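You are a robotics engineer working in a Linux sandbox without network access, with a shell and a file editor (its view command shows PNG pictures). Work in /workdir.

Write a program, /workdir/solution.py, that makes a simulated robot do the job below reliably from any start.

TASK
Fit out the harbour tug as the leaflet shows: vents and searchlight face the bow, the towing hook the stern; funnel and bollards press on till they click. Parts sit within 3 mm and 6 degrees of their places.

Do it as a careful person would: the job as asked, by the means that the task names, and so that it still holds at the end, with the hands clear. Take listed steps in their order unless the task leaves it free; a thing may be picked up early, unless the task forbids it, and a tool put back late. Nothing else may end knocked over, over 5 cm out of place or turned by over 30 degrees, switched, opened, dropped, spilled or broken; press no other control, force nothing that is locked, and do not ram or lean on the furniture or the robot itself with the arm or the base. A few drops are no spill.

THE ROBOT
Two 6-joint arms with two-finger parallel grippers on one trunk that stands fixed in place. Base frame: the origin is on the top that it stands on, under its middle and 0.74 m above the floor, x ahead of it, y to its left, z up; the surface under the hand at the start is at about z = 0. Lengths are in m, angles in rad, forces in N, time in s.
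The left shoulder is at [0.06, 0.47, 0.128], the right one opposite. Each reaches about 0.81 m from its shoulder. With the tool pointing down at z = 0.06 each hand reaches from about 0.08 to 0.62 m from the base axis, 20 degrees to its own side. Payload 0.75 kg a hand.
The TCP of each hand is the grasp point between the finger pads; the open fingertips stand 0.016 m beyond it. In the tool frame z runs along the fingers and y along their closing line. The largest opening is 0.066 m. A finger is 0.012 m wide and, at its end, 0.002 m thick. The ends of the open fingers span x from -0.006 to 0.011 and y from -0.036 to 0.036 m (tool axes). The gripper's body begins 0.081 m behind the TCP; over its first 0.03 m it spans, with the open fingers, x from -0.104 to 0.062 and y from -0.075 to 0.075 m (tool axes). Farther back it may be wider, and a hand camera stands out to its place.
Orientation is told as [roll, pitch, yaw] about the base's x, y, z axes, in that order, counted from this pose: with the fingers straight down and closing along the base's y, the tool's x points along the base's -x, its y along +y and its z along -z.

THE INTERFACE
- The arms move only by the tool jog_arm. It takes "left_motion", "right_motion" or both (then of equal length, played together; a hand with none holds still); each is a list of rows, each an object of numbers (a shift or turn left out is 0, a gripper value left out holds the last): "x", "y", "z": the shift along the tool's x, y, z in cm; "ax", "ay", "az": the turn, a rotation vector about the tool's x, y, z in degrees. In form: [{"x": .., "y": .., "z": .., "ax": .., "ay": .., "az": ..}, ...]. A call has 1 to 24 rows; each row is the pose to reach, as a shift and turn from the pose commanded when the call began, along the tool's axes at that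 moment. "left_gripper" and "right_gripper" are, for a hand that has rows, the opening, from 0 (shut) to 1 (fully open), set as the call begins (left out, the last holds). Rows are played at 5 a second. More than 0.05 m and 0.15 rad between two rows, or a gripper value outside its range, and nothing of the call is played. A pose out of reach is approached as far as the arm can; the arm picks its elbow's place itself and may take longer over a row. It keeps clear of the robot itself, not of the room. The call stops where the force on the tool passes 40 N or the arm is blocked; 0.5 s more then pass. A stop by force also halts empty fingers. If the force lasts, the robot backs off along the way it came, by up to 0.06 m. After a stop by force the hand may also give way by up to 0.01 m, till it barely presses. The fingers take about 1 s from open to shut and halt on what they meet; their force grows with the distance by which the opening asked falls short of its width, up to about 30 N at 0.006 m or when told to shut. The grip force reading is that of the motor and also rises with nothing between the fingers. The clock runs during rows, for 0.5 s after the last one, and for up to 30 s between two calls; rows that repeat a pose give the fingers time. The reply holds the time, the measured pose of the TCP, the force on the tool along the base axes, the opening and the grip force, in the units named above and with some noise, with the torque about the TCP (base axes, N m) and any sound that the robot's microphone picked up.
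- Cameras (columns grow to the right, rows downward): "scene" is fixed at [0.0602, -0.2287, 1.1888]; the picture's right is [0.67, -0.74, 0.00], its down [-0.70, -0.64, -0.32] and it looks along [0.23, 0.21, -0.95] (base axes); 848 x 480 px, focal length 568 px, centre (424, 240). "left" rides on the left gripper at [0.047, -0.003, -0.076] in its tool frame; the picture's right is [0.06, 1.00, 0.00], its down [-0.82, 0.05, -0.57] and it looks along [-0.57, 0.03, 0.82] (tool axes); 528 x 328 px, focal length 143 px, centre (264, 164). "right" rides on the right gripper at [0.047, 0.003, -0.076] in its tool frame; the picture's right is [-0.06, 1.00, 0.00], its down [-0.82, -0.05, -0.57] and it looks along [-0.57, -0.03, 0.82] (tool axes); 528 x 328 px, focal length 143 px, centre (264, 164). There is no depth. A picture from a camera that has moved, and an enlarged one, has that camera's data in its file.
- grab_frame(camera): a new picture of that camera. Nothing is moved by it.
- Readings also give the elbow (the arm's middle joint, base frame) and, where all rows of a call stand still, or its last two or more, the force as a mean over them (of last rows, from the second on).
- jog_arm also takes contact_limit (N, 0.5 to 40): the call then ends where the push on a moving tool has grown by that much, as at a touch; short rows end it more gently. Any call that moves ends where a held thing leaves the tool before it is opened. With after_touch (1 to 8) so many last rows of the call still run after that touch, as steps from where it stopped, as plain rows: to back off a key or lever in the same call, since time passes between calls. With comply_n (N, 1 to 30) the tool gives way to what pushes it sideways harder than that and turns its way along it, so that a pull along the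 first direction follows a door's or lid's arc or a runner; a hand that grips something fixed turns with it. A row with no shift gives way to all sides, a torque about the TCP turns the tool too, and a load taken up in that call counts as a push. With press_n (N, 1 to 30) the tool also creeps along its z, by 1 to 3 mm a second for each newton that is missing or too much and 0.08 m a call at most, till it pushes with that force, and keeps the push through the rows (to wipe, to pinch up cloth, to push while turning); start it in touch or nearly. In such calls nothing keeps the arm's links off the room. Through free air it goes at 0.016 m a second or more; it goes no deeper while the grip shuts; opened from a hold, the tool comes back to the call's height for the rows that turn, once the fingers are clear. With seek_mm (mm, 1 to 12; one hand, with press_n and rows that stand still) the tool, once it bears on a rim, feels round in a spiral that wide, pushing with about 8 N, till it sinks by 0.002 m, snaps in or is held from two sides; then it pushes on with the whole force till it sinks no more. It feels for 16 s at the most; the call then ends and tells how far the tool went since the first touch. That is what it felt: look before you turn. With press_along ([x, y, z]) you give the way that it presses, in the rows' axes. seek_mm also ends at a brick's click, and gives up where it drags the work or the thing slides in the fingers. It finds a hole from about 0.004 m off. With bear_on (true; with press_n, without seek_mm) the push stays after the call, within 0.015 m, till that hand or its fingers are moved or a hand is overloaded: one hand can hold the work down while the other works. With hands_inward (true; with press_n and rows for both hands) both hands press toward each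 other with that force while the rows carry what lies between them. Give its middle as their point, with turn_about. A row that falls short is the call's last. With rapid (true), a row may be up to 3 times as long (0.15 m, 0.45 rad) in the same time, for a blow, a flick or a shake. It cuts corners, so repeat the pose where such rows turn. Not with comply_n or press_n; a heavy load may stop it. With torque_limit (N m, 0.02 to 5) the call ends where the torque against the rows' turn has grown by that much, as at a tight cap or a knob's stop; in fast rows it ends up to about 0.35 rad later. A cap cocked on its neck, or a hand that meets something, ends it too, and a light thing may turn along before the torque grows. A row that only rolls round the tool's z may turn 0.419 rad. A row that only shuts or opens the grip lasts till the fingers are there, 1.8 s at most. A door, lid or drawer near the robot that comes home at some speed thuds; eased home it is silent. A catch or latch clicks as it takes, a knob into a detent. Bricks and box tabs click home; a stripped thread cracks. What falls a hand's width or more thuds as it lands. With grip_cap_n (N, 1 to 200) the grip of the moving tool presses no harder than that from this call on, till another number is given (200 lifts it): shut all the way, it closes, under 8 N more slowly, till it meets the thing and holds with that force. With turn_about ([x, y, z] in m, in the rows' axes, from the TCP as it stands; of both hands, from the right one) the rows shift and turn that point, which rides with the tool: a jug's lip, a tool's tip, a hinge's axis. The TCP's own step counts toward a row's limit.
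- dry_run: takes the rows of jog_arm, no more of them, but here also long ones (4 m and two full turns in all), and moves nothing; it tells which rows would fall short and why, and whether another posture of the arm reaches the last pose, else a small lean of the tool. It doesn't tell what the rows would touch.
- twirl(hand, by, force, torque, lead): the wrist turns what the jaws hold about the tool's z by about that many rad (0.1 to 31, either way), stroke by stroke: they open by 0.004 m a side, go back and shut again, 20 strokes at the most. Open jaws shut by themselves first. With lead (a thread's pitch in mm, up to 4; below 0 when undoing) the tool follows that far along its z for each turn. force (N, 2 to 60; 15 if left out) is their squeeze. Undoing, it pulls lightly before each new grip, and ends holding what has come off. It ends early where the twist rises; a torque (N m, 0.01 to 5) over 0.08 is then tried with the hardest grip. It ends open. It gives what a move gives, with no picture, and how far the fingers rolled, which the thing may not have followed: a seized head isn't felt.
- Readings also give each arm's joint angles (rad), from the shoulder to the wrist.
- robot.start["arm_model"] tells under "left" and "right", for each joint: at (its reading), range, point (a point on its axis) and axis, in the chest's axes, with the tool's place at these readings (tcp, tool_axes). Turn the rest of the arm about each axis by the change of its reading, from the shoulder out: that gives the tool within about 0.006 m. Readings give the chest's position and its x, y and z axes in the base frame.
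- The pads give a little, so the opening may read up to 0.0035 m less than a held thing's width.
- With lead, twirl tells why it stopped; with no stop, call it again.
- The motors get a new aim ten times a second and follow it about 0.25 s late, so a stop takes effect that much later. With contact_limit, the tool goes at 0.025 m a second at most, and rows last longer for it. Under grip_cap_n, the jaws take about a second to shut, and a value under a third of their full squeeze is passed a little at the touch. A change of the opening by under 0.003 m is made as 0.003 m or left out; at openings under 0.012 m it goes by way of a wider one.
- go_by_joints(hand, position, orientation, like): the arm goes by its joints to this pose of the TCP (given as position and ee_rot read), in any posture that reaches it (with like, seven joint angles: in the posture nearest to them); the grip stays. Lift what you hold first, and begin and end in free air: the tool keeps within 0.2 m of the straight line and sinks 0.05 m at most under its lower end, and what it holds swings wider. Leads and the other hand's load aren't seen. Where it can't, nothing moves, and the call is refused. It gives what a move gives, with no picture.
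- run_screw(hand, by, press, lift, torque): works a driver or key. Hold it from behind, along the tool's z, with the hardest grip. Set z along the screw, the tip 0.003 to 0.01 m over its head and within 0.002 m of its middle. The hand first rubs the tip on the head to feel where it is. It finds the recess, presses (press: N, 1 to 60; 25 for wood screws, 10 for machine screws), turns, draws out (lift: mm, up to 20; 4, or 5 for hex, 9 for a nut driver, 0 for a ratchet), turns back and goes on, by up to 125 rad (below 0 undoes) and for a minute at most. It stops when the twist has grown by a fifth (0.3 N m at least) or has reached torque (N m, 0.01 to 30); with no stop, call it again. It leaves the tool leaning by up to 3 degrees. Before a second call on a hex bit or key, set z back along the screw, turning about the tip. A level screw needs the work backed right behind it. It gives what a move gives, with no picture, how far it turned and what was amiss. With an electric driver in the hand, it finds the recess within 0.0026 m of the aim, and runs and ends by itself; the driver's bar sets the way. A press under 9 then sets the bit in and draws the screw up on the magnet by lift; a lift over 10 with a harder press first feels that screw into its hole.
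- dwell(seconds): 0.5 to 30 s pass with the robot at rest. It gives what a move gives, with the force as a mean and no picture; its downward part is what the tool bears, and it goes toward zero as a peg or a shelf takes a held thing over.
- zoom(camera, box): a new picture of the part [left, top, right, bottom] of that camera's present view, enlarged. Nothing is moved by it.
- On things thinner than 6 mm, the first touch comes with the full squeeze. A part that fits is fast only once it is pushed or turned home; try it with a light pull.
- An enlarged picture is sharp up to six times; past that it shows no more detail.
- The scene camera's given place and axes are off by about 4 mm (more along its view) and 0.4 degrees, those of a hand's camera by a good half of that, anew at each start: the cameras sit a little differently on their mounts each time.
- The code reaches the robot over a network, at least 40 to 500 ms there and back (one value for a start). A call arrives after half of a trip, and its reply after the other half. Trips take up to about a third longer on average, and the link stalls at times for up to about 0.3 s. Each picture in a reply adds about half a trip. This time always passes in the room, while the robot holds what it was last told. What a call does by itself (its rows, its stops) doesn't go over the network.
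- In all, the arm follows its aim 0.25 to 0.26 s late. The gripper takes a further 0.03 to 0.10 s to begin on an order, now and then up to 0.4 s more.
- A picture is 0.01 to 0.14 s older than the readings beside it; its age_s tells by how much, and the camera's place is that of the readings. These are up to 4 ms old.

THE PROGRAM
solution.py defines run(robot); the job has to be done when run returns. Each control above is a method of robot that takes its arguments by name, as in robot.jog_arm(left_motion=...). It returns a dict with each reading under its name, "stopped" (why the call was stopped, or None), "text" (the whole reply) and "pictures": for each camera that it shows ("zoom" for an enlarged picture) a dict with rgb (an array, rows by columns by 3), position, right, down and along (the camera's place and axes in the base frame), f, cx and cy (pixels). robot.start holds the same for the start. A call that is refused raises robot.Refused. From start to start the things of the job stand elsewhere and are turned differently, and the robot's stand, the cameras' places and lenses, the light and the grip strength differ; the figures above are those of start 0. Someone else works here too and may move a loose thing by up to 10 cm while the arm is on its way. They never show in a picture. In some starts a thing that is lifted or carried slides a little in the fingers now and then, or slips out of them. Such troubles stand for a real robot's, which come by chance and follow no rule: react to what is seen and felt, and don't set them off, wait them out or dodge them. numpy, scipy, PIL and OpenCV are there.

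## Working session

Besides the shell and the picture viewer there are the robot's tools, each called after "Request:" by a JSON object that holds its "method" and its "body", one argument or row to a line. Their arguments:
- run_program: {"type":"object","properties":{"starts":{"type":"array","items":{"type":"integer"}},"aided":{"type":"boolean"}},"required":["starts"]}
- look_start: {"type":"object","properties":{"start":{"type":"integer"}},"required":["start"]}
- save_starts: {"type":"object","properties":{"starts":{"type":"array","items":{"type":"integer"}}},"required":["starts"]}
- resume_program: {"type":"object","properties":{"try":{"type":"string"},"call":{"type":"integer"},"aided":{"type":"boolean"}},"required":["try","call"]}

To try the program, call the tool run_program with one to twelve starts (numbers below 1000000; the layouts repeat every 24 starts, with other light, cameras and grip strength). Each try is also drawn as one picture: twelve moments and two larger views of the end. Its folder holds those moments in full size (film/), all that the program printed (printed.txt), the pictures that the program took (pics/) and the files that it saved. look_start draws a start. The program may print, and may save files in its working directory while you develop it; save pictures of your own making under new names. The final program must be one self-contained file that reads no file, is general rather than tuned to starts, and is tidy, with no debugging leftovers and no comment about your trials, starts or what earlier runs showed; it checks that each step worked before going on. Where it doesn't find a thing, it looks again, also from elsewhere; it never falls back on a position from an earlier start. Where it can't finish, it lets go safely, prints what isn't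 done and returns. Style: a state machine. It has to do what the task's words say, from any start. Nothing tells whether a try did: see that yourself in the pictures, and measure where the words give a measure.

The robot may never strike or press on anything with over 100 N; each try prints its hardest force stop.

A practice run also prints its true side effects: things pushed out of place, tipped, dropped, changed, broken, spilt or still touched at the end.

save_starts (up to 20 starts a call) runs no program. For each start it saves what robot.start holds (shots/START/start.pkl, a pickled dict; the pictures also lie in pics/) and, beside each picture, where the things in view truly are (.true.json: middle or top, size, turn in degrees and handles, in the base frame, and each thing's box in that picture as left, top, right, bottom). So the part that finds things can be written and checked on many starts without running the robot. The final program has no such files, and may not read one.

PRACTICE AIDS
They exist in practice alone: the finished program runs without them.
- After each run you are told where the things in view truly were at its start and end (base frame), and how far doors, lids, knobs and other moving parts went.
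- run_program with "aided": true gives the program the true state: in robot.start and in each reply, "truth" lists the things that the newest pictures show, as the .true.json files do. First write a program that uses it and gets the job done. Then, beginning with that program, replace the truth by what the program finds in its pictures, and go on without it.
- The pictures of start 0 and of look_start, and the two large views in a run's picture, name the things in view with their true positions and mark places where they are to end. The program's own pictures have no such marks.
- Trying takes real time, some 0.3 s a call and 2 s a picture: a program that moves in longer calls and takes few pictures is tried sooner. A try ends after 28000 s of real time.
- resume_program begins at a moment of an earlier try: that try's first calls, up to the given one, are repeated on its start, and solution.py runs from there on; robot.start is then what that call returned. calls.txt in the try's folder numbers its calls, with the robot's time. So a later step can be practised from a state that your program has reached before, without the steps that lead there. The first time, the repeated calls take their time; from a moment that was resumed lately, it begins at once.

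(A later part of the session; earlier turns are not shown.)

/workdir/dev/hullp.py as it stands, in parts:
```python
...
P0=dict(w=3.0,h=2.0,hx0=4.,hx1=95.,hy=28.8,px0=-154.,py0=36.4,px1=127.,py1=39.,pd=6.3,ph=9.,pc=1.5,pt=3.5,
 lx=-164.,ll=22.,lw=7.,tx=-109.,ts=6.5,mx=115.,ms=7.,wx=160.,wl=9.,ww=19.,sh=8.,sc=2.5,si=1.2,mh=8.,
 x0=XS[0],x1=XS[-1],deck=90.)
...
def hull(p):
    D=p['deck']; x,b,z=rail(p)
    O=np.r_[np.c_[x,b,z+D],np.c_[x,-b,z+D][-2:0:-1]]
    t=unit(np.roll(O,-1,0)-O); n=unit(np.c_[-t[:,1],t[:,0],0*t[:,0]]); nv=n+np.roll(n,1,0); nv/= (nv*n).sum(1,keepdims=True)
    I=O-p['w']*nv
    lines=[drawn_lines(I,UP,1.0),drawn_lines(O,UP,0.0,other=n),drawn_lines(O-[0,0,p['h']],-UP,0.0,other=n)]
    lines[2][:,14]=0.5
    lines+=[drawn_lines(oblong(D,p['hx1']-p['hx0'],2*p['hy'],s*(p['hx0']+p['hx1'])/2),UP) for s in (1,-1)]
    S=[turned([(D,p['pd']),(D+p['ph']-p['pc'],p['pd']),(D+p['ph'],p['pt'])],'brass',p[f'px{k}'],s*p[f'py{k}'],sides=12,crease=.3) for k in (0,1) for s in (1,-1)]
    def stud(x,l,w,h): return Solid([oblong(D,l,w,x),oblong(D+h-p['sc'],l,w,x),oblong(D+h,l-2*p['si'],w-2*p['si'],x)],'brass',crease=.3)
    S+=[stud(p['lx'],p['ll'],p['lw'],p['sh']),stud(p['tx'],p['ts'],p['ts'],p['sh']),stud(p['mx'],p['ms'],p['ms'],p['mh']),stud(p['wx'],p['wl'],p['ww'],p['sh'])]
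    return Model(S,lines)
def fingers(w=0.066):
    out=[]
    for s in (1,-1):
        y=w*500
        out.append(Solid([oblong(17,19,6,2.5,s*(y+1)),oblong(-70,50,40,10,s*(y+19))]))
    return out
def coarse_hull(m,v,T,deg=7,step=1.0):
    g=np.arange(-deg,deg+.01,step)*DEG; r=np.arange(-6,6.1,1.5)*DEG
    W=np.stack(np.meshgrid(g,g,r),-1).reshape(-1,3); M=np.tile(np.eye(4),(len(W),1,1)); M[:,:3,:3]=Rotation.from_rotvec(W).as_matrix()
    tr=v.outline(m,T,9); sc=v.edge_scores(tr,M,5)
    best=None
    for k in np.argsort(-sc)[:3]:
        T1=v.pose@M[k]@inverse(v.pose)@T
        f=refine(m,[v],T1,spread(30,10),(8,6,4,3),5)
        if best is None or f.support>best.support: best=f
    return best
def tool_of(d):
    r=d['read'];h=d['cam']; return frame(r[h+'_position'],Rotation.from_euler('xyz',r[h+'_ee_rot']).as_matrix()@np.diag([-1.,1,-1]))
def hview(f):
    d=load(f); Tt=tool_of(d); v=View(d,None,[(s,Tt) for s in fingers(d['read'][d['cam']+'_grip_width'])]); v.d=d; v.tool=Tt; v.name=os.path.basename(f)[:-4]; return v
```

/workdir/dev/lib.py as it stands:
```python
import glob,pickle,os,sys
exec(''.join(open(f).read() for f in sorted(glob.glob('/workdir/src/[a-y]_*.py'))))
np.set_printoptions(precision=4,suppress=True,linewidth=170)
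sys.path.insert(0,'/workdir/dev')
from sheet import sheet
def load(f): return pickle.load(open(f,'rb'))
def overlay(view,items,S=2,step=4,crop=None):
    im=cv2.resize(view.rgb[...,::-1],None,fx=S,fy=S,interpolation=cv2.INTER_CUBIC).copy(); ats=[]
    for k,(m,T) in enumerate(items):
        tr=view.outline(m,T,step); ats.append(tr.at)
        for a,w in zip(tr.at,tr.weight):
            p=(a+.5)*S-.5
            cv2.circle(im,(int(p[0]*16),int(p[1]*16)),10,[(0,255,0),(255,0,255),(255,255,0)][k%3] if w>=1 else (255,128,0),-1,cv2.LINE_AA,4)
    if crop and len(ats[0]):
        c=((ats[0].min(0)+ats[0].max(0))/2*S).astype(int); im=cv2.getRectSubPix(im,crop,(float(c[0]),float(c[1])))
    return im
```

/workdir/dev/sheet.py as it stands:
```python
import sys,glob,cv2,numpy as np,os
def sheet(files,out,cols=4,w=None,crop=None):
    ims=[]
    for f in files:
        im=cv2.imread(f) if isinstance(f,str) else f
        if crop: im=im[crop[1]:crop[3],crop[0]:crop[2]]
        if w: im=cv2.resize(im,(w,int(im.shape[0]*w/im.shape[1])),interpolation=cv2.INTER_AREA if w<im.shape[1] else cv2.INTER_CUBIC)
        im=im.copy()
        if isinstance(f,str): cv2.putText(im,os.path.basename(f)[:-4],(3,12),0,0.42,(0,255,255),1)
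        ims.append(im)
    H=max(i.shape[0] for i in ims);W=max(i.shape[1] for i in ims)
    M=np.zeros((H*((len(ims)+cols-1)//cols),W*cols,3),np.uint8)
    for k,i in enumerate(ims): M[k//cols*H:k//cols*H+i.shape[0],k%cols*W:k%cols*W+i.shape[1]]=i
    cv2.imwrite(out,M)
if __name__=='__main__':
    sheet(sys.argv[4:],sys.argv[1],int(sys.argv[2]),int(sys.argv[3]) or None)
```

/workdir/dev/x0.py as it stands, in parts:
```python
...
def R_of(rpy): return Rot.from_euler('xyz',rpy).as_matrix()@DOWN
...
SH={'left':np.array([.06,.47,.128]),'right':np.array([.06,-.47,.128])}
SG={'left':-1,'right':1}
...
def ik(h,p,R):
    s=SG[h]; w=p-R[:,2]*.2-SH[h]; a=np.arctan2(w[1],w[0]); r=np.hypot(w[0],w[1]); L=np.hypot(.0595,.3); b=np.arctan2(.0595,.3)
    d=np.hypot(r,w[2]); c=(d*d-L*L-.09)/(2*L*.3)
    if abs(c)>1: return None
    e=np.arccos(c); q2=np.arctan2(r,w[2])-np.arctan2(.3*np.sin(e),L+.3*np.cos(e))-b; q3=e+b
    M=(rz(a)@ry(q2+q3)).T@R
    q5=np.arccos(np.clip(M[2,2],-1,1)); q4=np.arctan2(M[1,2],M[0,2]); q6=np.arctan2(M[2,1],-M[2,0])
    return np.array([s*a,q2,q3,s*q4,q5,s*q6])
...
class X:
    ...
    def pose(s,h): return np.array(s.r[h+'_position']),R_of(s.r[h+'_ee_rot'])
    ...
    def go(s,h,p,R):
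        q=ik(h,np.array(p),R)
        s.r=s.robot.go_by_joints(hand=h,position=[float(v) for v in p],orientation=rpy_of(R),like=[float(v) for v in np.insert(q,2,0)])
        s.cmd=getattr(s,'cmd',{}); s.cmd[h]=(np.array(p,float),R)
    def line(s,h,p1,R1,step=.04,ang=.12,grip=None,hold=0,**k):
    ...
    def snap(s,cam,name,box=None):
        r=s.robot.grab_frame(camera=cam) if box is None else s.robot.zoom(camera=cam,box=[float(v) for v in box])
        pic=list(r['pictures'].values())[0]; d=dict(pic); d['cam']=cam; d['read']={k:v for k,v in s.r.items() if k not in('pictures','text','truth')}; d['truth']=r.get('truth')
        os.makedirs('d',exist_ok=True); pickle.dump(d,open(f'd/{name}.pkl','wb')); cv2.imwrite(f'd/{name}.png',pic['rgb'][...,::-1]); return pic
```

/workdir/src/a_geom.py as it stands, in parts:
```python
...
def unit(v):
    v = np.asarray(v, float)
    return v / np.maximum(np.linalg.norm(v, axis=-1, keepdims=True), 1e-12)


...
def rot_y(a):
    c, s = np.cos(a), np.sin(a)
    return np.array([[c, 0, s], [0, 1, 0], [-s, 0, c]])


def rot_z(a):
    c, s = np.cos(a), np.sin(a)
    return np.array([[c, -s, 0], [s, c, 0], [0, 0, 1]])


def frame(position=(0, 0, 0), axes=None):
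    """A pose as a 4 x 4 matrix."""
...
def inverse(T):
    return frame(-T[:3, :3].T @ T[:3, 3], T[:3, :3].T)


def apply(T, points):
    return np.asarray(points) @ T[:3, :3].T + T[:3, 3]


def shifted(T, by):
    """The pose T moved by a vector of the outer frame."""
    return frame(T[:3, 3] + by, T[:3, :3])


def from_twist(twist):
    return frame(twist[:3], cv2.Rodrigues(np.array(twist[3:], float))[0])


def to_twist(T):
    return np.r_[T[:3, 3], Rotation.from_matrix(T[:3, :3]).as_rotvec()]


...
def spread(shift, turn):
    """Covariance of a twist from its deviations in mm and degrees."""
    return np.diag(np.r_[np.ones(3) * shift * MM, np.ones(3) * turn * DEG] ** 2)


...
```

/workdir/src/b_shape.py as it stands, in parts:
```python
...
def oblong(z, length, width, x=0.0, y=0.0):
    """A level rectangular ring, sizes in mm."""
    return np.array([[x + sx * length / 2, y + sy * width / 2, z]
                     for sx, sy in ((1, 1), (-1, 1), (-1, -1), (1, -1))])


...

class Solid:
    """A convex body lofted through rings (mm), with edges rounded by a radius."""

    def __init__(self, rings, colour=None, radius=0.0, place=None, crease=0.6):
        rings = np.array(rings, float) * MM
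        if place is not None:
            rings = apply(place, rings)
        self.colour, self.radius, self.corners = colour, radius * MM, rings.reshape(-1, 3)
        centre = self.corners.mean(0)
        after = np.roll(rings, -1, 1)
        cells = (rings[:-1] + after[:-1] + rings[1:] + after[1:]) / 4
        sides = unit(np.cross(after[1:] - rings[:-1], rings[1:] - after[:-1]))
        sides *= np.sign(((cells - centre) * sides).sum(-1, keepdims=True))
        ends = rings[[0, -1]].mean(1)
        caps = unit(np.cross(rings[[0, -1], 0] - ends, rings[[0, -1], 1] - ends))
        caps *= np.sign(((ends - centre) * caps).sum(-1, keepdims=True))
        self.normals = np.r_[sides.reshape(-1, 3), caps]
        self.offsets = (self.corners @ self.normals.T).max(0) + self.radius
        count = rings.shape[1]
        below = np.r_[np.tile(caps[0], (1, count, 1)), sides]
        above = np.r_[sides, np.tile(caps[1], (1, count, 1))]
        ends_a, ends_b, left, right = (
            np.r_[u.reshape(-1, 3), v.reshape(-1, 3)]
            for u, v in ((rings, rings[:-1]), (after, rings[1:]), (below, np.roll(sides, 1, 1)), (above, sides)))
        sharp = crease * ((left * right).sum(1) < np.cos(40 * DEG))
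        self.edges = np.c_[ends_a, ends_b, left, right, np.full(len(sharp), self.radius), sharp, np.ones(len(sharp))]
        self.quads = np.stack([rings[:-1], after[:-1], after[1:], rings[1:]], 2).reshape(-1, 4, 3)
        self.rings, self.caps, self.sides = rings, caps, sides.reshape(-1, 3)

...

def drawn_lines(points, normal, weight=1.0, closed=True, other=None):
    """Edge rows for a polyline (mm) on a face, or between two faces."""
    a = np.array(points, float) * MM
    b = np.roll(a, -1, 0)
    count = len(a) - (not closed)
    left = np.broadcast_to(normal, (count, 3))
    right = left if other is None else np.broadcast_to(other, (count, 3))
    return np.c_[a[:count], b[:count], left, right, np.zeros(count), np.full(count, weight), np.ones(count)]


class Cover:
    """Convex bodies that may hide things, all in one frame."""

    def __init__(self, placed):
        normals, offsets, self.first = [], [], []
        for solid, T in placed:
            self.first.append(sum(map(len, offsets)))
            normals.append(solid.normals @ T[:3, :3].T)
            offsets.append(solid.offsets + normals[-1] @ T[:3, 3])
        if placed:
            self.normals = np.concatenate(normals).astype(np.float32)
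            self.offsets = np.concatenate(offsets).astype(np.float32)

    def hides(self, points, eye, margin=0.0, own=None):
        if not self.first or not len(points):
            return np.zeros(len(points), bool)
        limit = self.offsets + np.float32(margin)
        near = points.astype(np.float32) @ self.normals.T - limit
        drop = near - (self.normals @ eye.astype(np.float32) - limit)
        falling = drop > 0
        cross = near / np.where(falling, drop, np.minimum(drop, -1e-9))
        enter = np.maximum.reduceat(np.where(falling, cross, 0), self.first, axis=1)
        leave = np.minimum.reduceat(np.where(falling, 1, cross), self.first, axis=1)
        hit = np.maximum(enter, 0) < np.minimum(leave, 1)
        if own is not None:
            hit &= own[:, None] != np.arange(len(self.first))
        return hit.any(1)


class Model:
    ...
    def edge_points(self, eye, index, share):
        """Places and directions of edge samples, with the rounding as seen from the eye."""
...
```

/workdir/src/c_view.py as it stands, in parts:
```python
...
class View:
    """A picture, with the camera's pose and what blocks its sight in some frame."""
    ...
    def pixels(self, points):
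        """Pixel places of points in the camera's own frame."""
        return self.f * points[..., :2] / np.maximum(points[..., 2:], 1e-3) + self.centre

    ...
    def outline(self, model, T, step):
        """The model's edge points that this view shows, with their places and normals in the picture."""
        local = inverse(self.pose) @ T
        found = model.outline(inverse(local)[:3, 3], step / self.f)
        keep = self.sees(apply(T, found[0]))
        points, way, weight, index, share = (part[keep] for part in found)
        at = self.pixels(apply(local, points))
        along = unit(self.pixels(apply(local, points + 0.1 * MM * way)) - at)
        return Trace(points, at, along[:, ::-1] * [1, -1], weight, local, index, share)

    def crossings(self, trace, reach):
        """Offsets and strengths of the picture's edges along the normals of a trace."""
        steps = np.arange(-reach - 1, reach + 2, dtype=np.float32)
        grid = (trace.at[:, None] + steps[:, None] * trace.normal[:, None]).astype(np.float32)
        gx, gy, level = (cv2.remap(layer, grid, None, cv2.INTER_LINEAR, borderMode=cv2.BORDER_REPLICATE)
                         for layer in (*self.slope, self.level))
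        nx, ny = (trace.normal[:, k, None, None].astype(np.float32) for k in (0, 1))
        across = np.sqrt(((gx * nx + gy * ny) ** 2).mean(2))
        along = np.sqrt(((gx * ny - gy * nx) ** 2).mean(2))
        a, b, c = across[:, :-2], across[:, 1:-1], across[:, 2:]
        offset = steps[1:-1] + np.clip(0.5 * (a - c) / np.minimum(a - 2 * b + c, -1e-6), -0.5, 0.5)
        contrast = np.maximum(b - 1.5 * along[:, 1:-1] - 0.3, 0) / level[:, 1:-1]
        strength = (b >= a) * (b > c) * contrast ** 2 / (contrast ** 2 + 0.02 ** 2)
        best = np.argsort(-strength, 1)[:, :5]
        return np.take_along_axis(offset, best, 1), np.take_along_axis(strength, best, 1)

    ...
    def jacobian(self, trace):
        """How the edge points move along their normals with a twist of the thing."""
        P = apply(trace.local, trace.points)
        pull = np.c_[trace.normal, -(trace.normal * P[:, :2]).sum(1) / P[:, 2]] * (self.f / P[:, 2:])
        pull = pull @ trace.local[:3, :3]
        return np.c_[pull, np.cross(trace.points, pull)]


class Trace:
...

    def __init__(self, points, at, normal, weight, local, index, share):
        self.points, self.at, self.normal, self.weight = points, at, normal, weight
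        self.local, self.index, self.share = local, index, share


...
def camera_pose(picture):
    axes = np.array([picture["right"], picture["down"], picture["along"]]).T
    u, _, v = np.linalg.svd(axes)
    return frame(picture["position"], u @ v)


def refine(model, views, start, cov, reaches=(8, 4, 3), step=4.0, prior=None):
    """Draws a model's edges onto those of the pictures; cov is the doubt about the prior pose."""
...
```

View /workdir/t1.png

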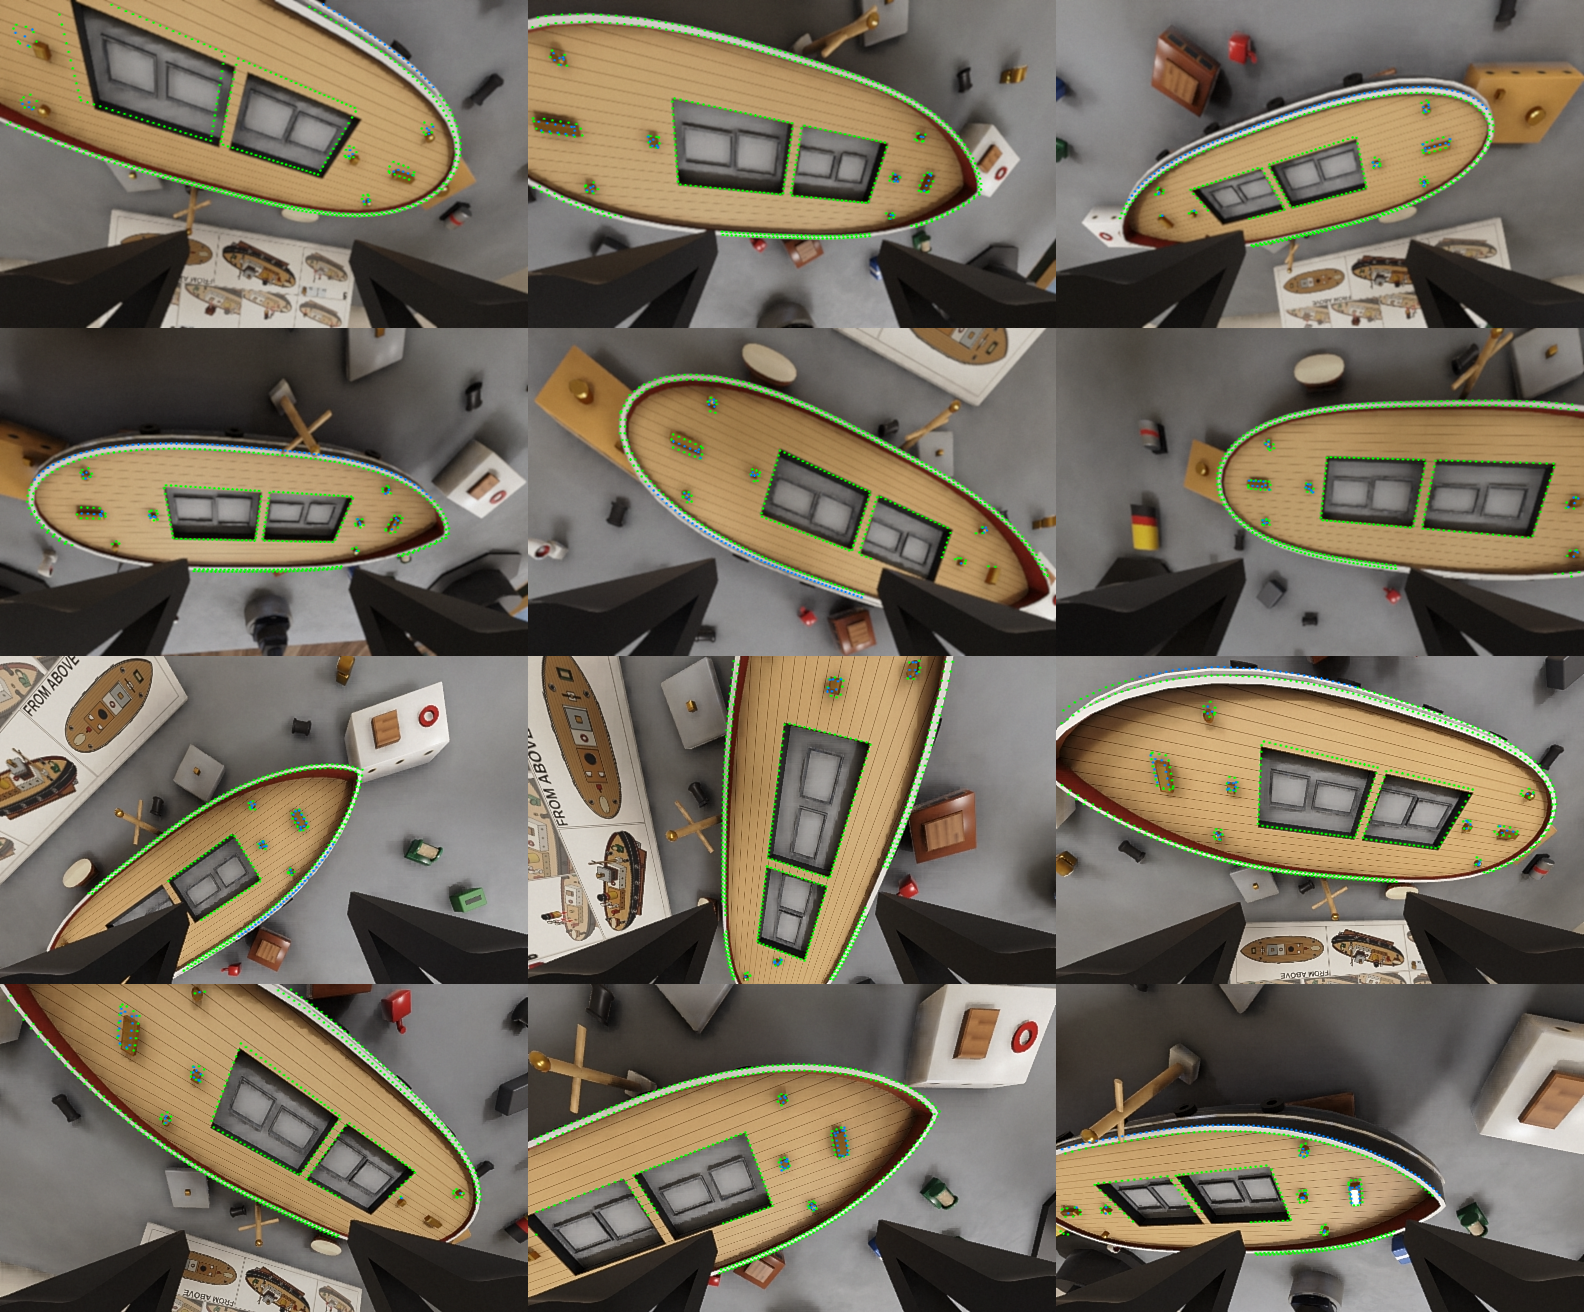

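```bash
cd /workdir; python3 - <<'E'
s=open('src/b_shape.py').read()
s=s.replace('''self.edges = np.c_[ends_a, ends_b, left, right, np.full(len(sharp), self.radius), sharp, np.ones(len(sharp))]''','''self.edges = edge_rows(ends_a, ends_b, left, right, self.radius, sharp)''')
s=s.replace('''class Solid:''','''def edge_rows(a, b, left, right, radius=0.0, crease=1.0, rim=1.0, tone=(0, 0, 0)):
    """Edges as rows: two ends, two face normals, rounding, weights as a crease and as a rim, colour step."""
    return np.c_[a, b, left, right, np.outer(np.ones(len(a)), [radius, 0, rim, *tone])] + np.outer(
        crease, np.arange(18) == 13)


class Solid:''')
a=s.index('def drawn_lines'); b=s.index('class Cover')
s=s[:a]+'''def drawn_lines(points, normal, other=None, **more):
    """Edge rows for a closed line (mm) on a face, or between two faces."""
    a = np.array(points, float) * MM
    left = np.broadcast_to(normal, a.shape)
    right = left if other is None else np.broadcast_to(other, a.shape)
    return edge_rows(a, np.roll(a, -1, 0), left, right, **more)


'''+s[b:]
open('src/b_shape.py','w').write(s)
s=open('src/c_view.py').read()
s=s.replace('''weight, local, index, share)

    def crossings''','''weight, model.edges[index, 15:], local, index, share)

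    def crossings''')
s=s.replace('''        across = np.sqrt(((gx * nx + gy * ny) ** 2).mean(2))
''','''        rise = gx * nx + gy * ny
        toned = np.maximum((rise * trace.tone[:, None]).sum(2), 0)
        across = np.where(trace.tone.any(1)[:, None], toned, np.sqrt((rise ** 2).mean(2)))
''')
s=s.replace('''weight, local, index, share):
        self.points, self.at, self.normal, self.weight = points, at, normal, weight
''','''weight, tone, local, index, share):
        self.points, self.at, self.normal, self.weight, self.tone = points, at, normal, weight, tone
''')
open('src/c_view.py','w').write(s)
s=open('dev/hullp.py').read()
a=s.index('    lines=[drawn_lines(I'); b=s.index('    S=[turned')
s=s[:a]+'''    lines=[drawn_lines(I,UP,tone=(0,0,-1)),drawn_lines(O,UP,other=n,crease=0,tone=(.33,.33,.33)),drawn_lines(O-[0,0,p['h']],-UP,other=n,crease=0,rim=.3,tone=(.33,.33,.33))]
    lines+=[drawn_lines(oblong(D,p['hx1']-p['hx0'],2*p['hy'],s*(p['hx0']+p['hx1'])/2),UP,tone=(1,0,-.6)) for s in (1,-1)]
'''+s[b:]
s=s.replace("for s in (1,-1):\n        y=w*500","for s in (1,-1):\n        y=w*500").replace("oblong(-70,50,40,10,s*(y+19))","oblong(-70,30,40,-2,s*(y+19))")
s=s.replace("for k in np.argsort(-sc)[:3]:\n        T1=v.pose@M[k]@inverse(v.pose)@T\n        f=refine(m,[v],T1,spread(30,10),(8,6,4,3),5)","for k in np.argsort(-sc)[:6]:\n        T1=v.pose@M[k]@inverse(v.pose)@T\n        f=refine(m,[v],T1,spread(30,10),(16,10,6,4,3),5)")
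s+='''
def bundle(build,p,free,obs,iters=5,reach=4,psig=None,step=3,verbose=True):
    """obs: list of dict(views, T, cov, prior). Fits params and poses."""
    p=dict(p); p0=dict(p); free=list(free); n=len(free)
    for it in range(iters):
        m=build(p); ms=[build({**p,k:p[k]+.05}) for k in free]
        Hs=np.diag([1/(psig or {}).get(k,3.)**2 for k in free]); g=Hs@np.array([p0[k]-p[k] for k in free]); sup=[]; res=[]
        for o in obs:
            f=refine(m,o['views'],o['T'],o['cov'],(reach,3),step,prior=o.get('prior')); o['T']=f.pose; o['sup']=f.support; sup.append(f.support)
            if f.support<o.get('min',0.45): continue
            Js=[];Ks=[];ds=[];ws=[]
            for v in o['views']:
                tr=v.outline(m,o['T'],step)
                if len(tr.at)<4: continue
                eye=inverse(tr.local)[:3,3]; off,st=v.crossings(tr,reach); wd=max(reach/3,.9)
                lk=st*np.exp(-.5*(off/wd)**2); tot=lk.sum(1); ds.append((lk*off).sum(1)/np.maximum(tot,1e-9)); ws.append(tr.weight*tot/(tot+.2))
                Js.append(v.jacobian(tr)); Ks.append(np.array([((v.pixels(apply(tr.local,mm.edge_points(eye,tr.index,tr.share)[0]))-tr.at)*tr.normal).sum(1)/.05 for mm in ms]).T)
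            J,K,d,w=map(np.concatenate,(Js,Ks,ds,ws)); w=w*.25; res.append(np.sqrt((w*d*d).sum()/w.sum()))
            S=np.linalg.inv(o['cov']); away=to_twist(inverse(o.get('prior',o['T']))@o['T'])
            A=(J.T*w)@J+S; B=(J.T*w)@K; X=np.linalg.solve(A,np.c_[B,(J.T*w)@d-S@away])
            Hs+=(K.T*w)@K-B.T@X[:,:n]; g+=(K.T*w)@d-B.T@X[:,n]; o['X']=X
        dp=np.linalg.solve(Hs,g)
        for k,x in zip(free,dp): p[k]+=x
        for o in obs:
            if 'X' in o: X=o.pop('X'); o['T']=o['T']@from_twist(X[:,n]-X[:,:n]@dp)
        if verbose: print(it,'sup',np.round([np.min(sup),np.mean(sup)],3),'rms',np.round(np.mean(res),3),'step',np.abs(dp).max().round(2))
    return p,dict(zip(free,np.sqrt(np.diag(np.linalg.inv(Hs)))))
'''
open('dev/hullp.py','w').write(s)
E
cat > dev/h2.py <<'E'
from hullp import *
m=hull(P0); T=load('dev/T7.pkl'); obs=[]
for f in sorted(glob.glob('runs/006_start7/d/[lr]*.pkl')):
    v=hview(f); r=coarse_hull(m,v,T); obs.append(dict(views=[v],T=r.pose,cov=spread(30,10),min=.7))
sv=View(load('dev/mos7.pkl')); obs.append(dict(views=[sv],T=T,cov=spread(30,10)))
free=[k for k in P0 if k not in('deck','hx1')]
p,sd=bundle(hull,P0,free,obs,4,5)
m=hull(p)
for o in obs[:-1]:
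    r=coarse_hull(m,o['views'][0],T)
    if r.support>o['sup']: o['T']=r.pose
p,sd=bundle(hull,p,free,obs,4,3)
print({k:round(float(v),2) for k,v in p.items()}); print([round(o['sup'],2) for o in obs])
pickle.dump((p,{o['views'][0].name:o['T'] for o in obs[:-1]},obs[-1]['T']),open('dev/h2.pkl','wb'))
E
python3 dev/h2.py
```

```text
0 sup [0.117 0.469] rms nan step 0.0
1 sup [0.219 0.471] rms nan step 0.0
2 sup [0.253 0.472] rms nan step 0.0
3 sup [0.334 0.472] rms nan step 0.0
0 sup [0.333 0.473] rms nan step 0.0
1 sup [0.333 0.473] rms nan step 0.0
2 sup [0.333 0.473] rms nan step 0.0
3 sup [0.333 0.473] rms nan step 0.0
{'w': 3.0, 'h': 2.0, 'hx0': 4.0, 'hx1': 95.0, 'hy': 28.8, 'px0': -154.0, 'py0': 36.4, 'px1': 127.0, 'py1': 39.0, 'pd': 6.3, 'ph': 9.0, 'pc': 1.5, 'pt': 3.5, 'lx': -164.0, 'll': 22.0, 'lw': 7.0, 'tx': -109.0, 'ts': 6.5, 'mx': 115.0, 'ms': 7.0, 'wx': 160.0, 'wl': 9.0, 'ww': 19.0, 'sh': 8.0, 'sc': 2.5, 'si': 1.2, 'mh': 8.0, 'x0': -207.5, 'x1': 224.0, 'deck': 90.0, 'b1': 13.0, 'b2': 22.5, 'b3': 32.0, 'b4': 40.3, 'b5': 48.2, 'b6': 54.0, 'b7': 58.2, 'b8': 61.2, 'b9': 64.2, 'b10': 66.1, 'b11': 67.3, 'b12': 67.9, 'b13': 68.1, 'b14': 68.2, 'b15': 68.1, 'b16': 67.7, 'b17': 66.8, 'b18': 65.0, 'b19': 62.3, 'b20': 58.6, 'b21': 53.3, 'b22': 46.0, 'b23': 39.3, 'b24': 31.0, 'b25': 20.5, 'b26': 10.5, 'z0': 13.09, 'z1': 11.83, 'z2': 10.71, 'z3': 10.11, 'z4': 10.0, 'z5': 11.2, 'z6': 14.8, 'z7': 19.63, 'z8': 24.0}
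[np.float64(0.49), np.float64(0.39), np.float64(0.51), np.float64(0.46), np.float64(0.52), np.float64(0.54), np.float64(0.41), np.float64(0.44), np.float64(0.57), np.float64(0.59), np.float64(0.49), np.float64(0.47), np.float64(0.42), np.float64(0.47), np.float64(0.48), np.float64(0.63), np.float64(0.45), np.float64(0.55), np.float64(0.45), np.float64(0.45), np.float64(0.42), np.float64(0.5), np.float64(0.37), np.float64(0.38), np.float64(0.47), np.float64(0.42), np.float64(0.42), np.float64(0.4), np.float64(0.46), np.float64(0.53), np.float64(0.57), np.float64(0.52), np.float64(0.48), np.float64(0.48), np.float64(0.52), np.float64(0.41), np.float64(0.39), np.float64(0.45), np.float64(0.39), np.float64(0.44), np.float64(0.47), np.float64(0.5), np.float64(0.49), np.float64(0.49), np.float64(0.49), np.float64(0.56), np.float64(0.57), np.float64(0.5), np.float64(0.51), np.float64(0.5), np.float64(0.52), np.float64(0.55), np.float64(0.46), np.float64(0.37), np.float64(0.45), np.float64(0.46), np.float64(0.45), np.float64(0.43), np.float64(0.47), np.float64(0.45), np.float64(0.33)]
numpy/_core/fromnumeric.py:3860: RuntimeWarning: Mean of empty slice.
  return _methods._mean(a, axis=axis, dtype=dtype,
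numpy/_core/_methods.py:144: RuntimeWarning: invalid value encountered in scalar divide
  ret = ret.dtype.type(ret / rcount)
```

```bash
cd /workdir; sed -i 's/tone=(0,0,-1)/tone=(0,0,1)/; s/tone=(.33,.33,.33)/tone=(-.33,-.33,-.33)/g; s/tone=(1,0,-.6)/tone=(-1,0,.6)/' dev/hullp.py; sed -i "s/print(\[round(o\['sup'\],2) for o in obs\])/print(np.round([o['sup'] for o in obs],2))/" dev/h2.py; python3 dev/h2.py
```

```text
0 sup [0.542 0.792] rms 0.703 step 4.66
1 sup [0.572 0.879] rms 0.466 step 1.21
2 sup [0.57  0.886] rms 0.433 step 3.3
3 sup [0.572 0.887] rms 0.435 step 0.61
0 sup [0.576 0.888] rms 0.389 step 0.93
1 sup [0.573 0.88 ] rms 0.396 step 0.15
2 sup [0.581 0.889] rms 0.387 step 0.47
3 sup [0.569 0.889] rms 0.387 step 0.1
{'w': 3.35, 'h': -0.58, 'hx0': 4.11, 'hx1': 95.0, 'hy': 28.74, 'px0': -154.0, 'py0': 36.21, 'px1': 127.49, 'py1': 39.24, 'pd': 5.68, 'ph': 6.99, 'pc': 0.02, 'pt': 5.37, 'lx': -163.81, 'll': 21.37, 'lw': 5.69, 'tx': -108.86, 'ts': 5.67, 'mx': 115.74, 'ms': 5.76, 'wx': 159.84, 'wl': 7.71, 'ww': 17.57, 'sh': 6.87, 'sc': 4.5, 'si': -0.12, 'mh': 6.66, 'x0': -208.31, 'x1': 224.84, 'deck': 90.0, 'b1': 14.4, 'b2': 23.94, 'b3': 33.11, 'b4': 41.3, 'b5': 49.09, 'b6': 54.69, 'b7': 58.89, 'b8': 61.99, 'b9': 64.97, 'b10': 66.86, 'b11': 67.96, 'b12': 68.53, 'b13': 68.79, 'b14': 68.84, 'b15': 68.75, 'b16': 68.44, 'b17': 67.52, 'b18': 65.81, 'b19': 63.15, 'b20': 59.24, 'b21': 54.01, 'b22': 47.03, 'b23': 40.38, 'b24': 32.37, 'b25': 22.04, 'b26': 12.16, 'z0': 7.27, 'z1': 7.18, 'z2': 7.2, 'z3': 7.11, 'z4': 7.24, 'z5': 8.67, 'z6': 12.45, 'z7': 17.22, 'z8': 21.78}
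[0.87 0.89 0.83 0.83 0.87 0.88 0.83 0.9  0.82 0.93 0.9  0.9  0.85 0.93 0.92 0.92 0.84 0.84 0.9  0.81 0.9  0.92 0.88 0.92 0.83 0.8  0.86 0.84 0.94 0.83 0.92 0.95 0.92
 0.91 0.95 0.89 0.9  0.91 0.92 0.57 0.94 0.91 0.93 0.91 0.9  0.89 0.94 0.91 0.92 0.95 0.91 0.93 0.95 0.9  0.91 0.91 0.92 0.9  0.93 0.92 0.83]
```

```bash
cd /workdir; cat > dev/k1.py <<'E'
from hullp import *
import x0
from scipy.optimize import least_squares
p,Ts,Tsc=load('dev/h2.pkl'); T7=load('dev/T7.pkl')
D=[]
for n,T in Ts.items():
    d=load(f'runs/006_start7/d/{n}.pkl'); h=d['cam']; Tt=tool_of(d); C=camera_pose(d)
    if n=='right09': continue
    q=x0.ik(h,Tt[:3,3],Tt[:3,:3]); qr=np.array(d['read'][h+'_joint angles'])[[0,1,3,4,5,6]]
    if abs(q-qr).max()>.02: print('other posture',n,q,qr); q=qr
    D.append(dict(n=n,h=h,q=q,mount=inverse(Tt)@C,Ch=inverse(T)@C,F=np.array(d['read'][h+'_mean force']),M=np.array(d['read'][h+'_wrist_torque'])))
def chain(h,q):
    s=x0.SG[h]; P=[];A=[]; R=np.eye(3); o=x0.SH[h].copy()
    for j,(ax,ln) in enumerate([(2,0),(1,[.0595,0,.3]),(1,[0,0,.3]),(2,0),(1,0),(2,[0,0,.2])]):
        P.append(o.copy()); A.append(R[:,ax]*(s if ax==2 else 1)); R=R@(rot_z(s*q[j]) if ax==2 else rot_y(q[j])); o=o+R@(np.zeros(3)+ln)
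    return np.array(P),np.array(A),frame(o,R)
def grav(h,q):
    P,A,T=chain(h,q); g=np.array([0,0,-9.81])
    ms=[(1,.8,(P[1]+P[2])/2),(2,.75,(P[2]+P[3])/2),(5,.9,apply(T,[-.01,0,-.11]))]
    return np.array([sum(A[j]@np.cross(c-P[j],m*g) for k,m,c in ms if k>=j) for j in range(6)])
for d in D: d['g']=grav(d['h'],d['q'])
def run(use):
    names={'hull':5,'off':12,'mount':12,'comp':12,'gain':12,'base':12,'len':6}
    idx={};n=0
    for k,c in names.items():
        if k in use or k=='hull': idx[k]=slice(n,n+c); n+=c
    def res(x,prior=True):
        G=lambda k,i,c: x[idx[k]][i*c:i*c+c] if k in idx else np.zeros(c)
        hx=x[idx['hull']]; H=T7@frame(hx[:3],rot_z(hx[3])); out=[]
        for d in D:
            i=int(d['h']=='right'); q=d['q']+G('off',i,6)+G('comp',i,6)*d['g']+G('gain',i,6)*d['q']
            P,A,T=chain(d['h'],q); l=G('len',i,3); T=shifted(T,l[0]*unit(P[2]-P[1])+l[1]*unit(P[3]-P[2]))
            B=frame(x0.SH[d['h']]); T=B@from_twist(G('base',i,6))@inverse(B)@T
            Ch=d['Ch'].copy(); Ch[:3,3]=(Ch[:3,3]-[0,0,.09])*(1+hx[4])+[0,0,.09]
            e=to_twist(from_twist(-G('mount',i,6))@inverse(T)@H@Ch@inverse(d['mount'])); out.append(np.r_[e[:3]*1000,e[3:]/DEG*3])
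        if not prior: return np.array(out)
        pr=[x[idx['hull']][[0,1,3]]/[.003,.003,.005]]+[x[idx[k]]/s for k,s in (('off',.05),('mount',np.tile([.002]*3+[.005]*3,2)),('comp',.05),('gain',.02),('base',.005),('len',.003)) if k in idx]
        return np.concatenate([np.ravel(out)]+pr)
    r=least_squares(res,np.zeros(n),x_scale=.01); e=res(r.x,False)
    print(use,'rms mm',e[:,:3].std(0).round(2),'deg',(e[:,3:].std(0)/3).round(2))
    for k in idx: print('  ',k,(r.x[idx[k]]*1000).round(1))
    return e
run([]);run(['off']);run(['off','mount']);e=run(['off','mount','comp']);run(['off','mount','comp','gain']);run(['off','mount','comp','gain','base','len'])
for d,x in list(zip(D,e))[:12]: print(d['n'],x[:3].round(1),(x[3:]/3).round(2),d['g'].round(2))
E
python3 dev/k1.py
```

```text
[] rms mm [1.86 1.83 1.21] deg [0.93 0.77 0.8 ]
   hull [  3.5   9.5 -11.    1.1  13.4]
['off'] rms mm [1.35 1.18 0.54] deg [0.23 0.18 0.14]
   hull [-1.8  7.2 -9.8  3.8  7.5]
   off [  1.8  -7.   11.2  -9.8   8.4  19.6  12.9  -0.4   2.1  -0.2 -26.3  21.1]
['off', 'mount'] rms mm [0.46 0.54 0.28] deg [0.15 0.14 0.08]
   hull [ -1.8   9.  -12.4   6.3  18.5]
   off [ -3.   -4.6  13.6  -9.8   0.6  17.5   9.3  -0.2  -2.5   0.7 -22.9  14.9]
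   mount [ 1.7 -1.7 -1.8  6.7  3.4 -0.2  3.5 -0.2  1.3  0.6  0.3  0.1]
['off', 'mount', 'comp'] rms mm [0.45 0.52 0.27] deg [0.15 0.14 0.08]
   hull [ -1.7   9.  -12.3   6.1  18.4]
   off [ -3.   -4.3   8.4  -9.8   0.6  17.4   9.2  -1.7  -5.2   0.5 -22.6  15. ]
   mount [ 1.7 -1.7 -1.9  6.7  3.7 -0.2  3.4 -0.2  1.4  0.5  0.   0.2]
   comp [ 0.   0.   1.3 -1.2 -2.9  5.3 -0.   0.2  0.6 -0.   3.1  8.4]
['off', 'mount', 'comp', 'gain'] rms mm [0.44 0.5  0.27] deg [0.14 0.13 0.06]
   hull [ -2.5   9.1 -12.5   6.6  20.2]
   off [ -9.7  -3.2   3.2  -9.8  -1.4  16.6  13.5   4.6 -13.7   0.6 -26.8  14.9]
   mount [ 1.7 -1.7 -1.   6.8  3.1 -0.2  3.4 -0.1  0.5  0.7 -0.1  0.1]
   comp [-0.  -0.9  1.1  7.7  2.   1.1 -0.  -0.6  1.3  6.4  1.7  3.6]
   gain [ 5.4  9.2  4.   6.8  3.3 -0.1 -3.6  5.5  3.2  4.   2.2  0.3]
['off', 'mount', 'comp', 'gain', 'base', 'len'] rms mm [0.41 0.45 0.21] deg [0.13 0.13 0.05]
   hull [ -0.3   3.7 -11.2   2.5  15.5]
   off [ -7.5  -8.7  13.5  -7.7   5.6  16.    4.8  -1.2  -7.3  -0.2 -15.4  12.7]
   mount [ 1.6 -1.7 -0.4  7.2  3.1 -0.2  3.2 -0.1  0.1  0.6  0.1  0.1]
   comp [-0.  -0.5  1.2  6.5  1.4  4.6  0.  -0.7  1.7  6.6 -2.7  7.3]
   gain [ 6.3  7.1 -0.6  3.9 -0.6 -0.1 -1.3  6.1 -1.   5.  -3.2  0.2]
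   base [-2.7 -3.   0.5  0.3 -3.3  0.1 -7.5  2.1 -0.5 -0.1  1.7  0. ]
   len [-0.6  0.  -0.  -1.3 -0.4  0. ]
left00 [ 0.9 -0.   0.1] [-0.05 -0.19  0.04] [ 0.    6.56  3.68  0.43 -0.05 -0.  ]
left01 [-0.4  0.5 -0.2] [ 0.11  0.17 -0.  ] [ 0.    4.89  3.96 -0.2   0.2  -0.03]
left02 [0.4 0.  0.4] [-0.04  0.03  0.07] [0.   3.87 3.96 0.34 0.21 0.  ]
left03 [ 0.4  0.2 -0.3] [ 0.05 -0.01 -0.1 ] [ 0.    7.59  3.41 -0.33 -0.08 -0.02]
left04 [-0.7 -0.1  0.5] [0.14 0.26 0.08] [ 0.    4.37  3.82  0.31  0.06 -0.02]
left05 [ 0.9 -0.3  0.3] [ 0.07 -0.21  0.11] [ 0.    6.07  3.56  0.2  -0.14  0.02]
left06 [-0.4  0.7 -0.5] [ 0.08  0.12 -0.07] [ 0.    7.3   3.68 -0.45 -0.03  0.01]
left07 [-0. -0.  0.] [0.19 0.08 0.01] [ 0.    5.21  3.91  0.04  0.16 -0.02]
left08 [-0.7  1.1 -0. ] [ 0.39  0.29 -0.15] [ 0.    4.81  3.93  0.12  0.18 -0.02]
left09 [-0.1  0.3  0.2] [0.13 0.14 0.04] [ 0.    7.93  3.61  0.24 -0.12 -0.03]
left10 [ 0.1 -0.3 -0.1] [-0.01  0.01 -0.02] [ 0.    7.5   3.59 -0.12 -0.15  0.01]
left11 [-0.3 -0.1  0. ] [-0.15  0.1   0.02] [ 0.    5.95  4.07 -0.04  0.33 -0.01]
```

```bash
cd /workdir
cat dev/x0.py > solution.py; cat >> solution.py <<'E'
def run(robot):
    x=X(robot); rng=np.random.default_rng(1)
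    x.go('right',[0.2,-0.3,0.3],R_of([0,0,0]))
    x.go('left',[0.2,0.04,0.30],R_of([0,0,0]))
    for g in (1,.6,.25,0):
        x.line('left',*x.cmd['left'],grip=g,hold=5)
        x.snap('left',f'own{g}'); x.snap('left',f'ownz{g}',[264-88,100,264+88,209]); print(x.r['left_grip_width'])
    x.line('left',*x.cmd['left'],grip=.5,hold=5)
    x.go('right',[0.2,-0.16,0.31],R_of([0,-0.95,1.57]))
    for k,yaw in enumerate((0,-1.57,-0.8,1.57)):
        x.line('left',x.cmd['left'][0],R_of([0,0,yaw]))
        x.snap('right',f'other{k}',[264-110,60,264+110,197])
    x.go('right',[0.2,-0.4,0.3],R_of([0,0,0]))
    x.go('left',[0.3,0.1,0.17],R_of([0,0,0]))
    def show(t):
        p,R=x.pose('left'); c,Rc=x.cmd['left']
        print(t,((p-c)*1000).round(1),np.degrees(Rot.from_matrix(R@Rc.T).as_rotvec()).round(2),((p-[0.3,0.1,0.17])*1000).round(1),x.r['left_force'])
    show('go')
    for i in range(2): x.line('left',*x.cmd['left']); show('still')
    for ax in range(3):
        for d in [1]*5+[-1]*7:
            x.line('left',x.cmd['left'][0]+np.eye(3)[ax]*d*.001,x.cmd['left'][1]); show(f'ax{ax} {d}')
    x.r=robot.dwell(seconds=3); show('dwell')
E
```

```text
(no output)
```

Request:
{"method": "run_program", "body": {
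  "starts": [0]
}}

```text
start 0: the program ran to its end; ended at 68 s after 65 calls; force stops 0; side effects: none; picture: runs/007_start0/film.png
truly, at the start (base frame, m): ballast weight middle [0.018, 0.192, 0.011], turned -165.0 degrees; drive motor middle [0.306, 0.299, 0.014], turned -124.0 degrees; battery pack middle [0.329, -0.242, 0.013], turned 24.0 degrees; radio receiver middle [0.201, 0.097, 0.011], turned -62.0 degrees; engine casing middle [0.361, 0.419, 0.023], turned 109.0 degrees; cowl vent middle [0.075, 0.16, 0.021], turned -115.0 degrees; cowl vent middle [0.468, 0.276, 0.021], turned -164.0 degrees; deckhouse middle [0.553, -0.135, 0.025], turned -80.0 degrees; wheelhouse middle [0.54, -0.328, 0.02], turned -83.0 degrees; wheelhouse roof middle [0.331, -0.337, 0.01], turned 64.0 degrees; tug searchlight middle [0.018, -0.122, 0.013], turned -95.0 degrees; mast middle [0.463, 0.027, 0.065], turned 172.0 degrees; anchor winch middle [0.205, -0.11, 0.015], turned 132.0 degrees; towing post middle [0.526, 0.216, 0.014], turned -101.0 degrees; lifeboat middle [0.524, 0.418, 0.013], turned -30.0 degrees; funnel middle [0.169, 0.249, 0.016], turned 69.0 degrees
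truly, at the end (base frame, m): ballast weight middle [0.018, 0.192, 0.011], turned -165.0 degrees; drive motor middle [0.306, 0.299, 0.014], turned -124.0 degrees; battery pack middle [0.329, -0.242, 0.013], turned 24.0 degrees; radio receiver middle [0.201, 0.097, 0.011], turned -62.0 degrees; engine casing middle [0.361, 0.419, 0.023], turned 109.0 degrees; cowl vent middle [0.075, 0.16, 0.021], turned -115.0 degrees; cowl vent middle [0.468, 0.276, 0.021], turned -164.0 degrees; deckhouse middle [0.553, -0.135, 0.025], turned -80.0 degrees; wheelhouse middle [0.54, -0.328, 0.02], turned -83.0 degrees; wheelhouse roof middle [0.331, -0.337, 0.01], turned 64.0 degrees; tug searchlight middle [0.018, -0.122, 0.013], turned -95.0 degrees; mast middle [0.463, 0.027, 0.065], turned 172.0 degrees; anchor winch middle [0.205, -0.11, 0.015], turned 132.0 degrees; towing post middle [0.526, 0.216, 0.014], turned -101.0 degrees; lifeboat middle [0.524, 0.418, 0.013], turned -30.0 degrees; funnel middle [0.169, 0.249, 0.016], turned 69.0 degrees
 0.27] [  2.5   1.3 -13.2] [-1.7, 0.8, -3.4]
ax0 -1 [ -0.5   1.4 -13.2] [1.49 0.92 0.27] [  2.5   1.4 -13.2] [2.6, -3.8, -1.5]
ax0 -1 [  0.5   1.4 -13.2] [1.49 0.92 0.27] [  2.5   1.4 -13.2] [2.8, -3.5, -1.3]
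ax0 -1 [  1.3   1.3 -13.2] [1.49 0.92 0.27] [  2.3   1.3 -13.2] [6.6, -8.1, 0.0]
ax0 -1 [  2.1   0.9 -13.2] [1.49 0.92 0.27] [  2.1   0.9 -13.2] [10.2, -13.2, 2.8]
ax0 -1 [  1.4   0.3 -12.7] [1.43 0.81 0.28] [  0.4   0.3 -12.7] [10.0, -13.8, 1.8]
ax0 -1 [  1.4   0.5 -13. ] [1.49 0.92 0.27] [ -0.6   0.5 -13. ] [9.4, -14.6, 2.5]
ax1 1 [  1.4  -0.5 -13. ] [1.49 0.92 0.27] [ -0.6   0.5 -13. ] [8.8, -14.4, 2.3]
ax1 1 [  1.1  -0.7 -12.5] [1.37 0.81 0.28] [ -0.9   1.3 -12.5] [8.7, -13.7, 1.3]
ax1 1 [  0.6  -1.3 -12.4] [1.49 0.86 0.28] [ -1.4   1.7 -12.4] [8.7, -14.5, 2.1]
ax1 1 [ -0.2  -1.1 -12.4] [1.49 0.86 0.28] [ -2.2   2.9 -12.4] [9.2, -14.7, 3.0]
ax1 1 [  0.2  -0.5 -13.4] [1.49 0.86 0.28] [ -1.8   4.5 -13.4] [8.8, -15.1, 3.2]
ax1 -1 [  0.2   0.5 -13.4] [1.49 0.86 0.28] [ -1.8   4.5 -13.4] [4.5, -8.5, 0.2]
ax1 -1 [  0.2   1.5 -13.4] [1.49 0.86 0.28] [ -1.8   4.5 -13.4] [4.2, -7.0, 0.5]
ax1 -1 [  0.2   2.4 -13.4] [1.49 0.86 0.28] [ -1.8   4.4 -13.4] [2.0, -0.5, -2.9]
ax1 -1 [  0.2   3.4 -13.4] [1.49 0.86 0.28] [ -1.8   4.4 -13.4] [-1.9, 4.4, -5.0]
ax1 -1 [ -0.8   3.5 -13. ] [1.43 0.81 0.28] [ -2.8   3.5 -13. ] [-2.5, 5.9, -6.3]
ax1 -1 [ -0.4   3.4 -11.1] [1.2  0.69 0.28] [ -2.4   2.4 -11.1] [-4.5, 7.2, -5.8]
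ax1 -1 [ -1.2   3.6 -10.7] [1.09 0.63 0.22] [ -3.2   1.6 -10.7] [-5.1, 8.2, -5.3]
ax2 1 [-0.7  3.1 -9.6] [0.97 0.63 0.28] [-2.7  1.1 -8.6] [-4.9, 8.5, -5.1]
ax2 1 [-1.   2.9 -9.8] [0.97 0.63 0.28] [-3.   0.9 -7.8] [-5.4, 9.6, -5.4]
ax2 1 [ -0.9   2.7 -10. ] [0.97 0.63 0.28] [-2.9  0.7 -7. ] [-6.7, 10.0, -5.3]
ax2 1 [ -1.1   2.8 -10.5] [0.97 0.63 0.28] [-3.1  0.8 -6.5] [-7.0, 9.7, -6.0]
ax2 1 [ -0.8   2.8 -10.1] [1.09 0.63 0.28] [-2.8  0.8 -5.1] [-6.3, 8.8, -6.4]
ax2 -1 [-0.9  2.8 -9.1] [1.09 0.63 0.28] [-2.9  0.8 -5.1] [-2.8, 4.5, -1.6]
ax2 -1 [-0.7  2.6 -8.1] [1.03 0.63 0.28] [-2.7  0.6 -5.1] [-1.7, 2.6, 0.1]
ax2 -1 [-0.7  2.5 -7.1] [1.03 0.63 0.28] [-2.7  0.5 -5.1] [-2.7, 1.7, 0.8]
ax2 -1 [-0.5  2.  -6.1] [0.92 0.52 0.28] [-2.5  0.  -5.1] [-1.3, 1.9, 1.6]
ax2 -1 [ 0.   1.2 -4.8] [0.69 0.29 0.28] [-2.  -0.8 -4.8] [1.5, -2.3, 2.9]
ax2 -1 [ 0.3  0.7 -4. ] [0.51 0.29 0.29] [-1.7 -1.3 -5. ] [1.6, -4.2, 4.4]
ax2 -1 [ 0.5  0.4 -3.2] [0.4  0.23 0.29] [-1.5 -1.6 -5.2] [2.6, -3.8, 4.8]
dwell [ 0.5  0.4 -3.2] [0.4  0.23 0.29] [-1.5 -1.6 -5.2] [2.1, -3.5, 5.1]
```

```bash
cd /workdir; head -14 runs/007_start0/printed.txt; cd runs/007_start0/d; python3 /workdir/dev/sheet.py /workdir/t1.png 3 0 own1.png own0.25.png own0.png ownz1.png ownz0.25.png ownz0.png other*.png
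```

```text
0.066
0.04
0.0169
0.0
go [ -0.6  -0.4 -13.1] [1.49 0.92 0.27] [ -0.6  -0.4 -13.1] [9.0, -15.0, 1.9]
still [ -0.6  -0.4 -13.2] [1.49 0.92 0.27] [ -0.6  -0.4 -13.2] [9.2, -14.2, 2.0]
still [ -0.6  -0.4 -13.2] [1.49 0.92 0.27] [ -0.6  -0.4 -13.2] [9.3, -14.8, 2.9]
ax0 1 [ -1.3  -0.2 -13.1] [1.49 0.92 0.27] [ -0.3  -0.2 -13.1] [6.8, -11.4, 1.5]
ax0 1 [ -1.    0.5 -13.2] [1.49 0.92 0.27] [  1.    0.5 -13.2] [3.5, -7.2, 1.1]
ax0 1 [ -1.9   0.5 -13.2] [1.49 0.92 0.27] [  1.1   0.5 -13.2] [3.2, -5.3, -1.8]
ax0 1 [ -2.4   0.9 -13.3] [1.49 0.92 0.27] [  1.6   0.9 -13.3] [-0.5, -0.6, -4.0]
ax0 1 [ -2.5   1.3 -13.2] [1.49 0.92 0.27] [  2.5   1.3 -13.2] [-0.5, 0.9, -3.8]
ax0 -1 [ -1.5   1.3 -13.2] [1.49 0.92 0.27] [  2.5   1.3 -13.2] [-1.7, 0.8, -3.4]
ax0 -1 [ -0.5   1.4 -13.2] [1.49 0.92 0.27] [  2.5   1.4 -13.2] [2.6, -3.8, -1.5]
```

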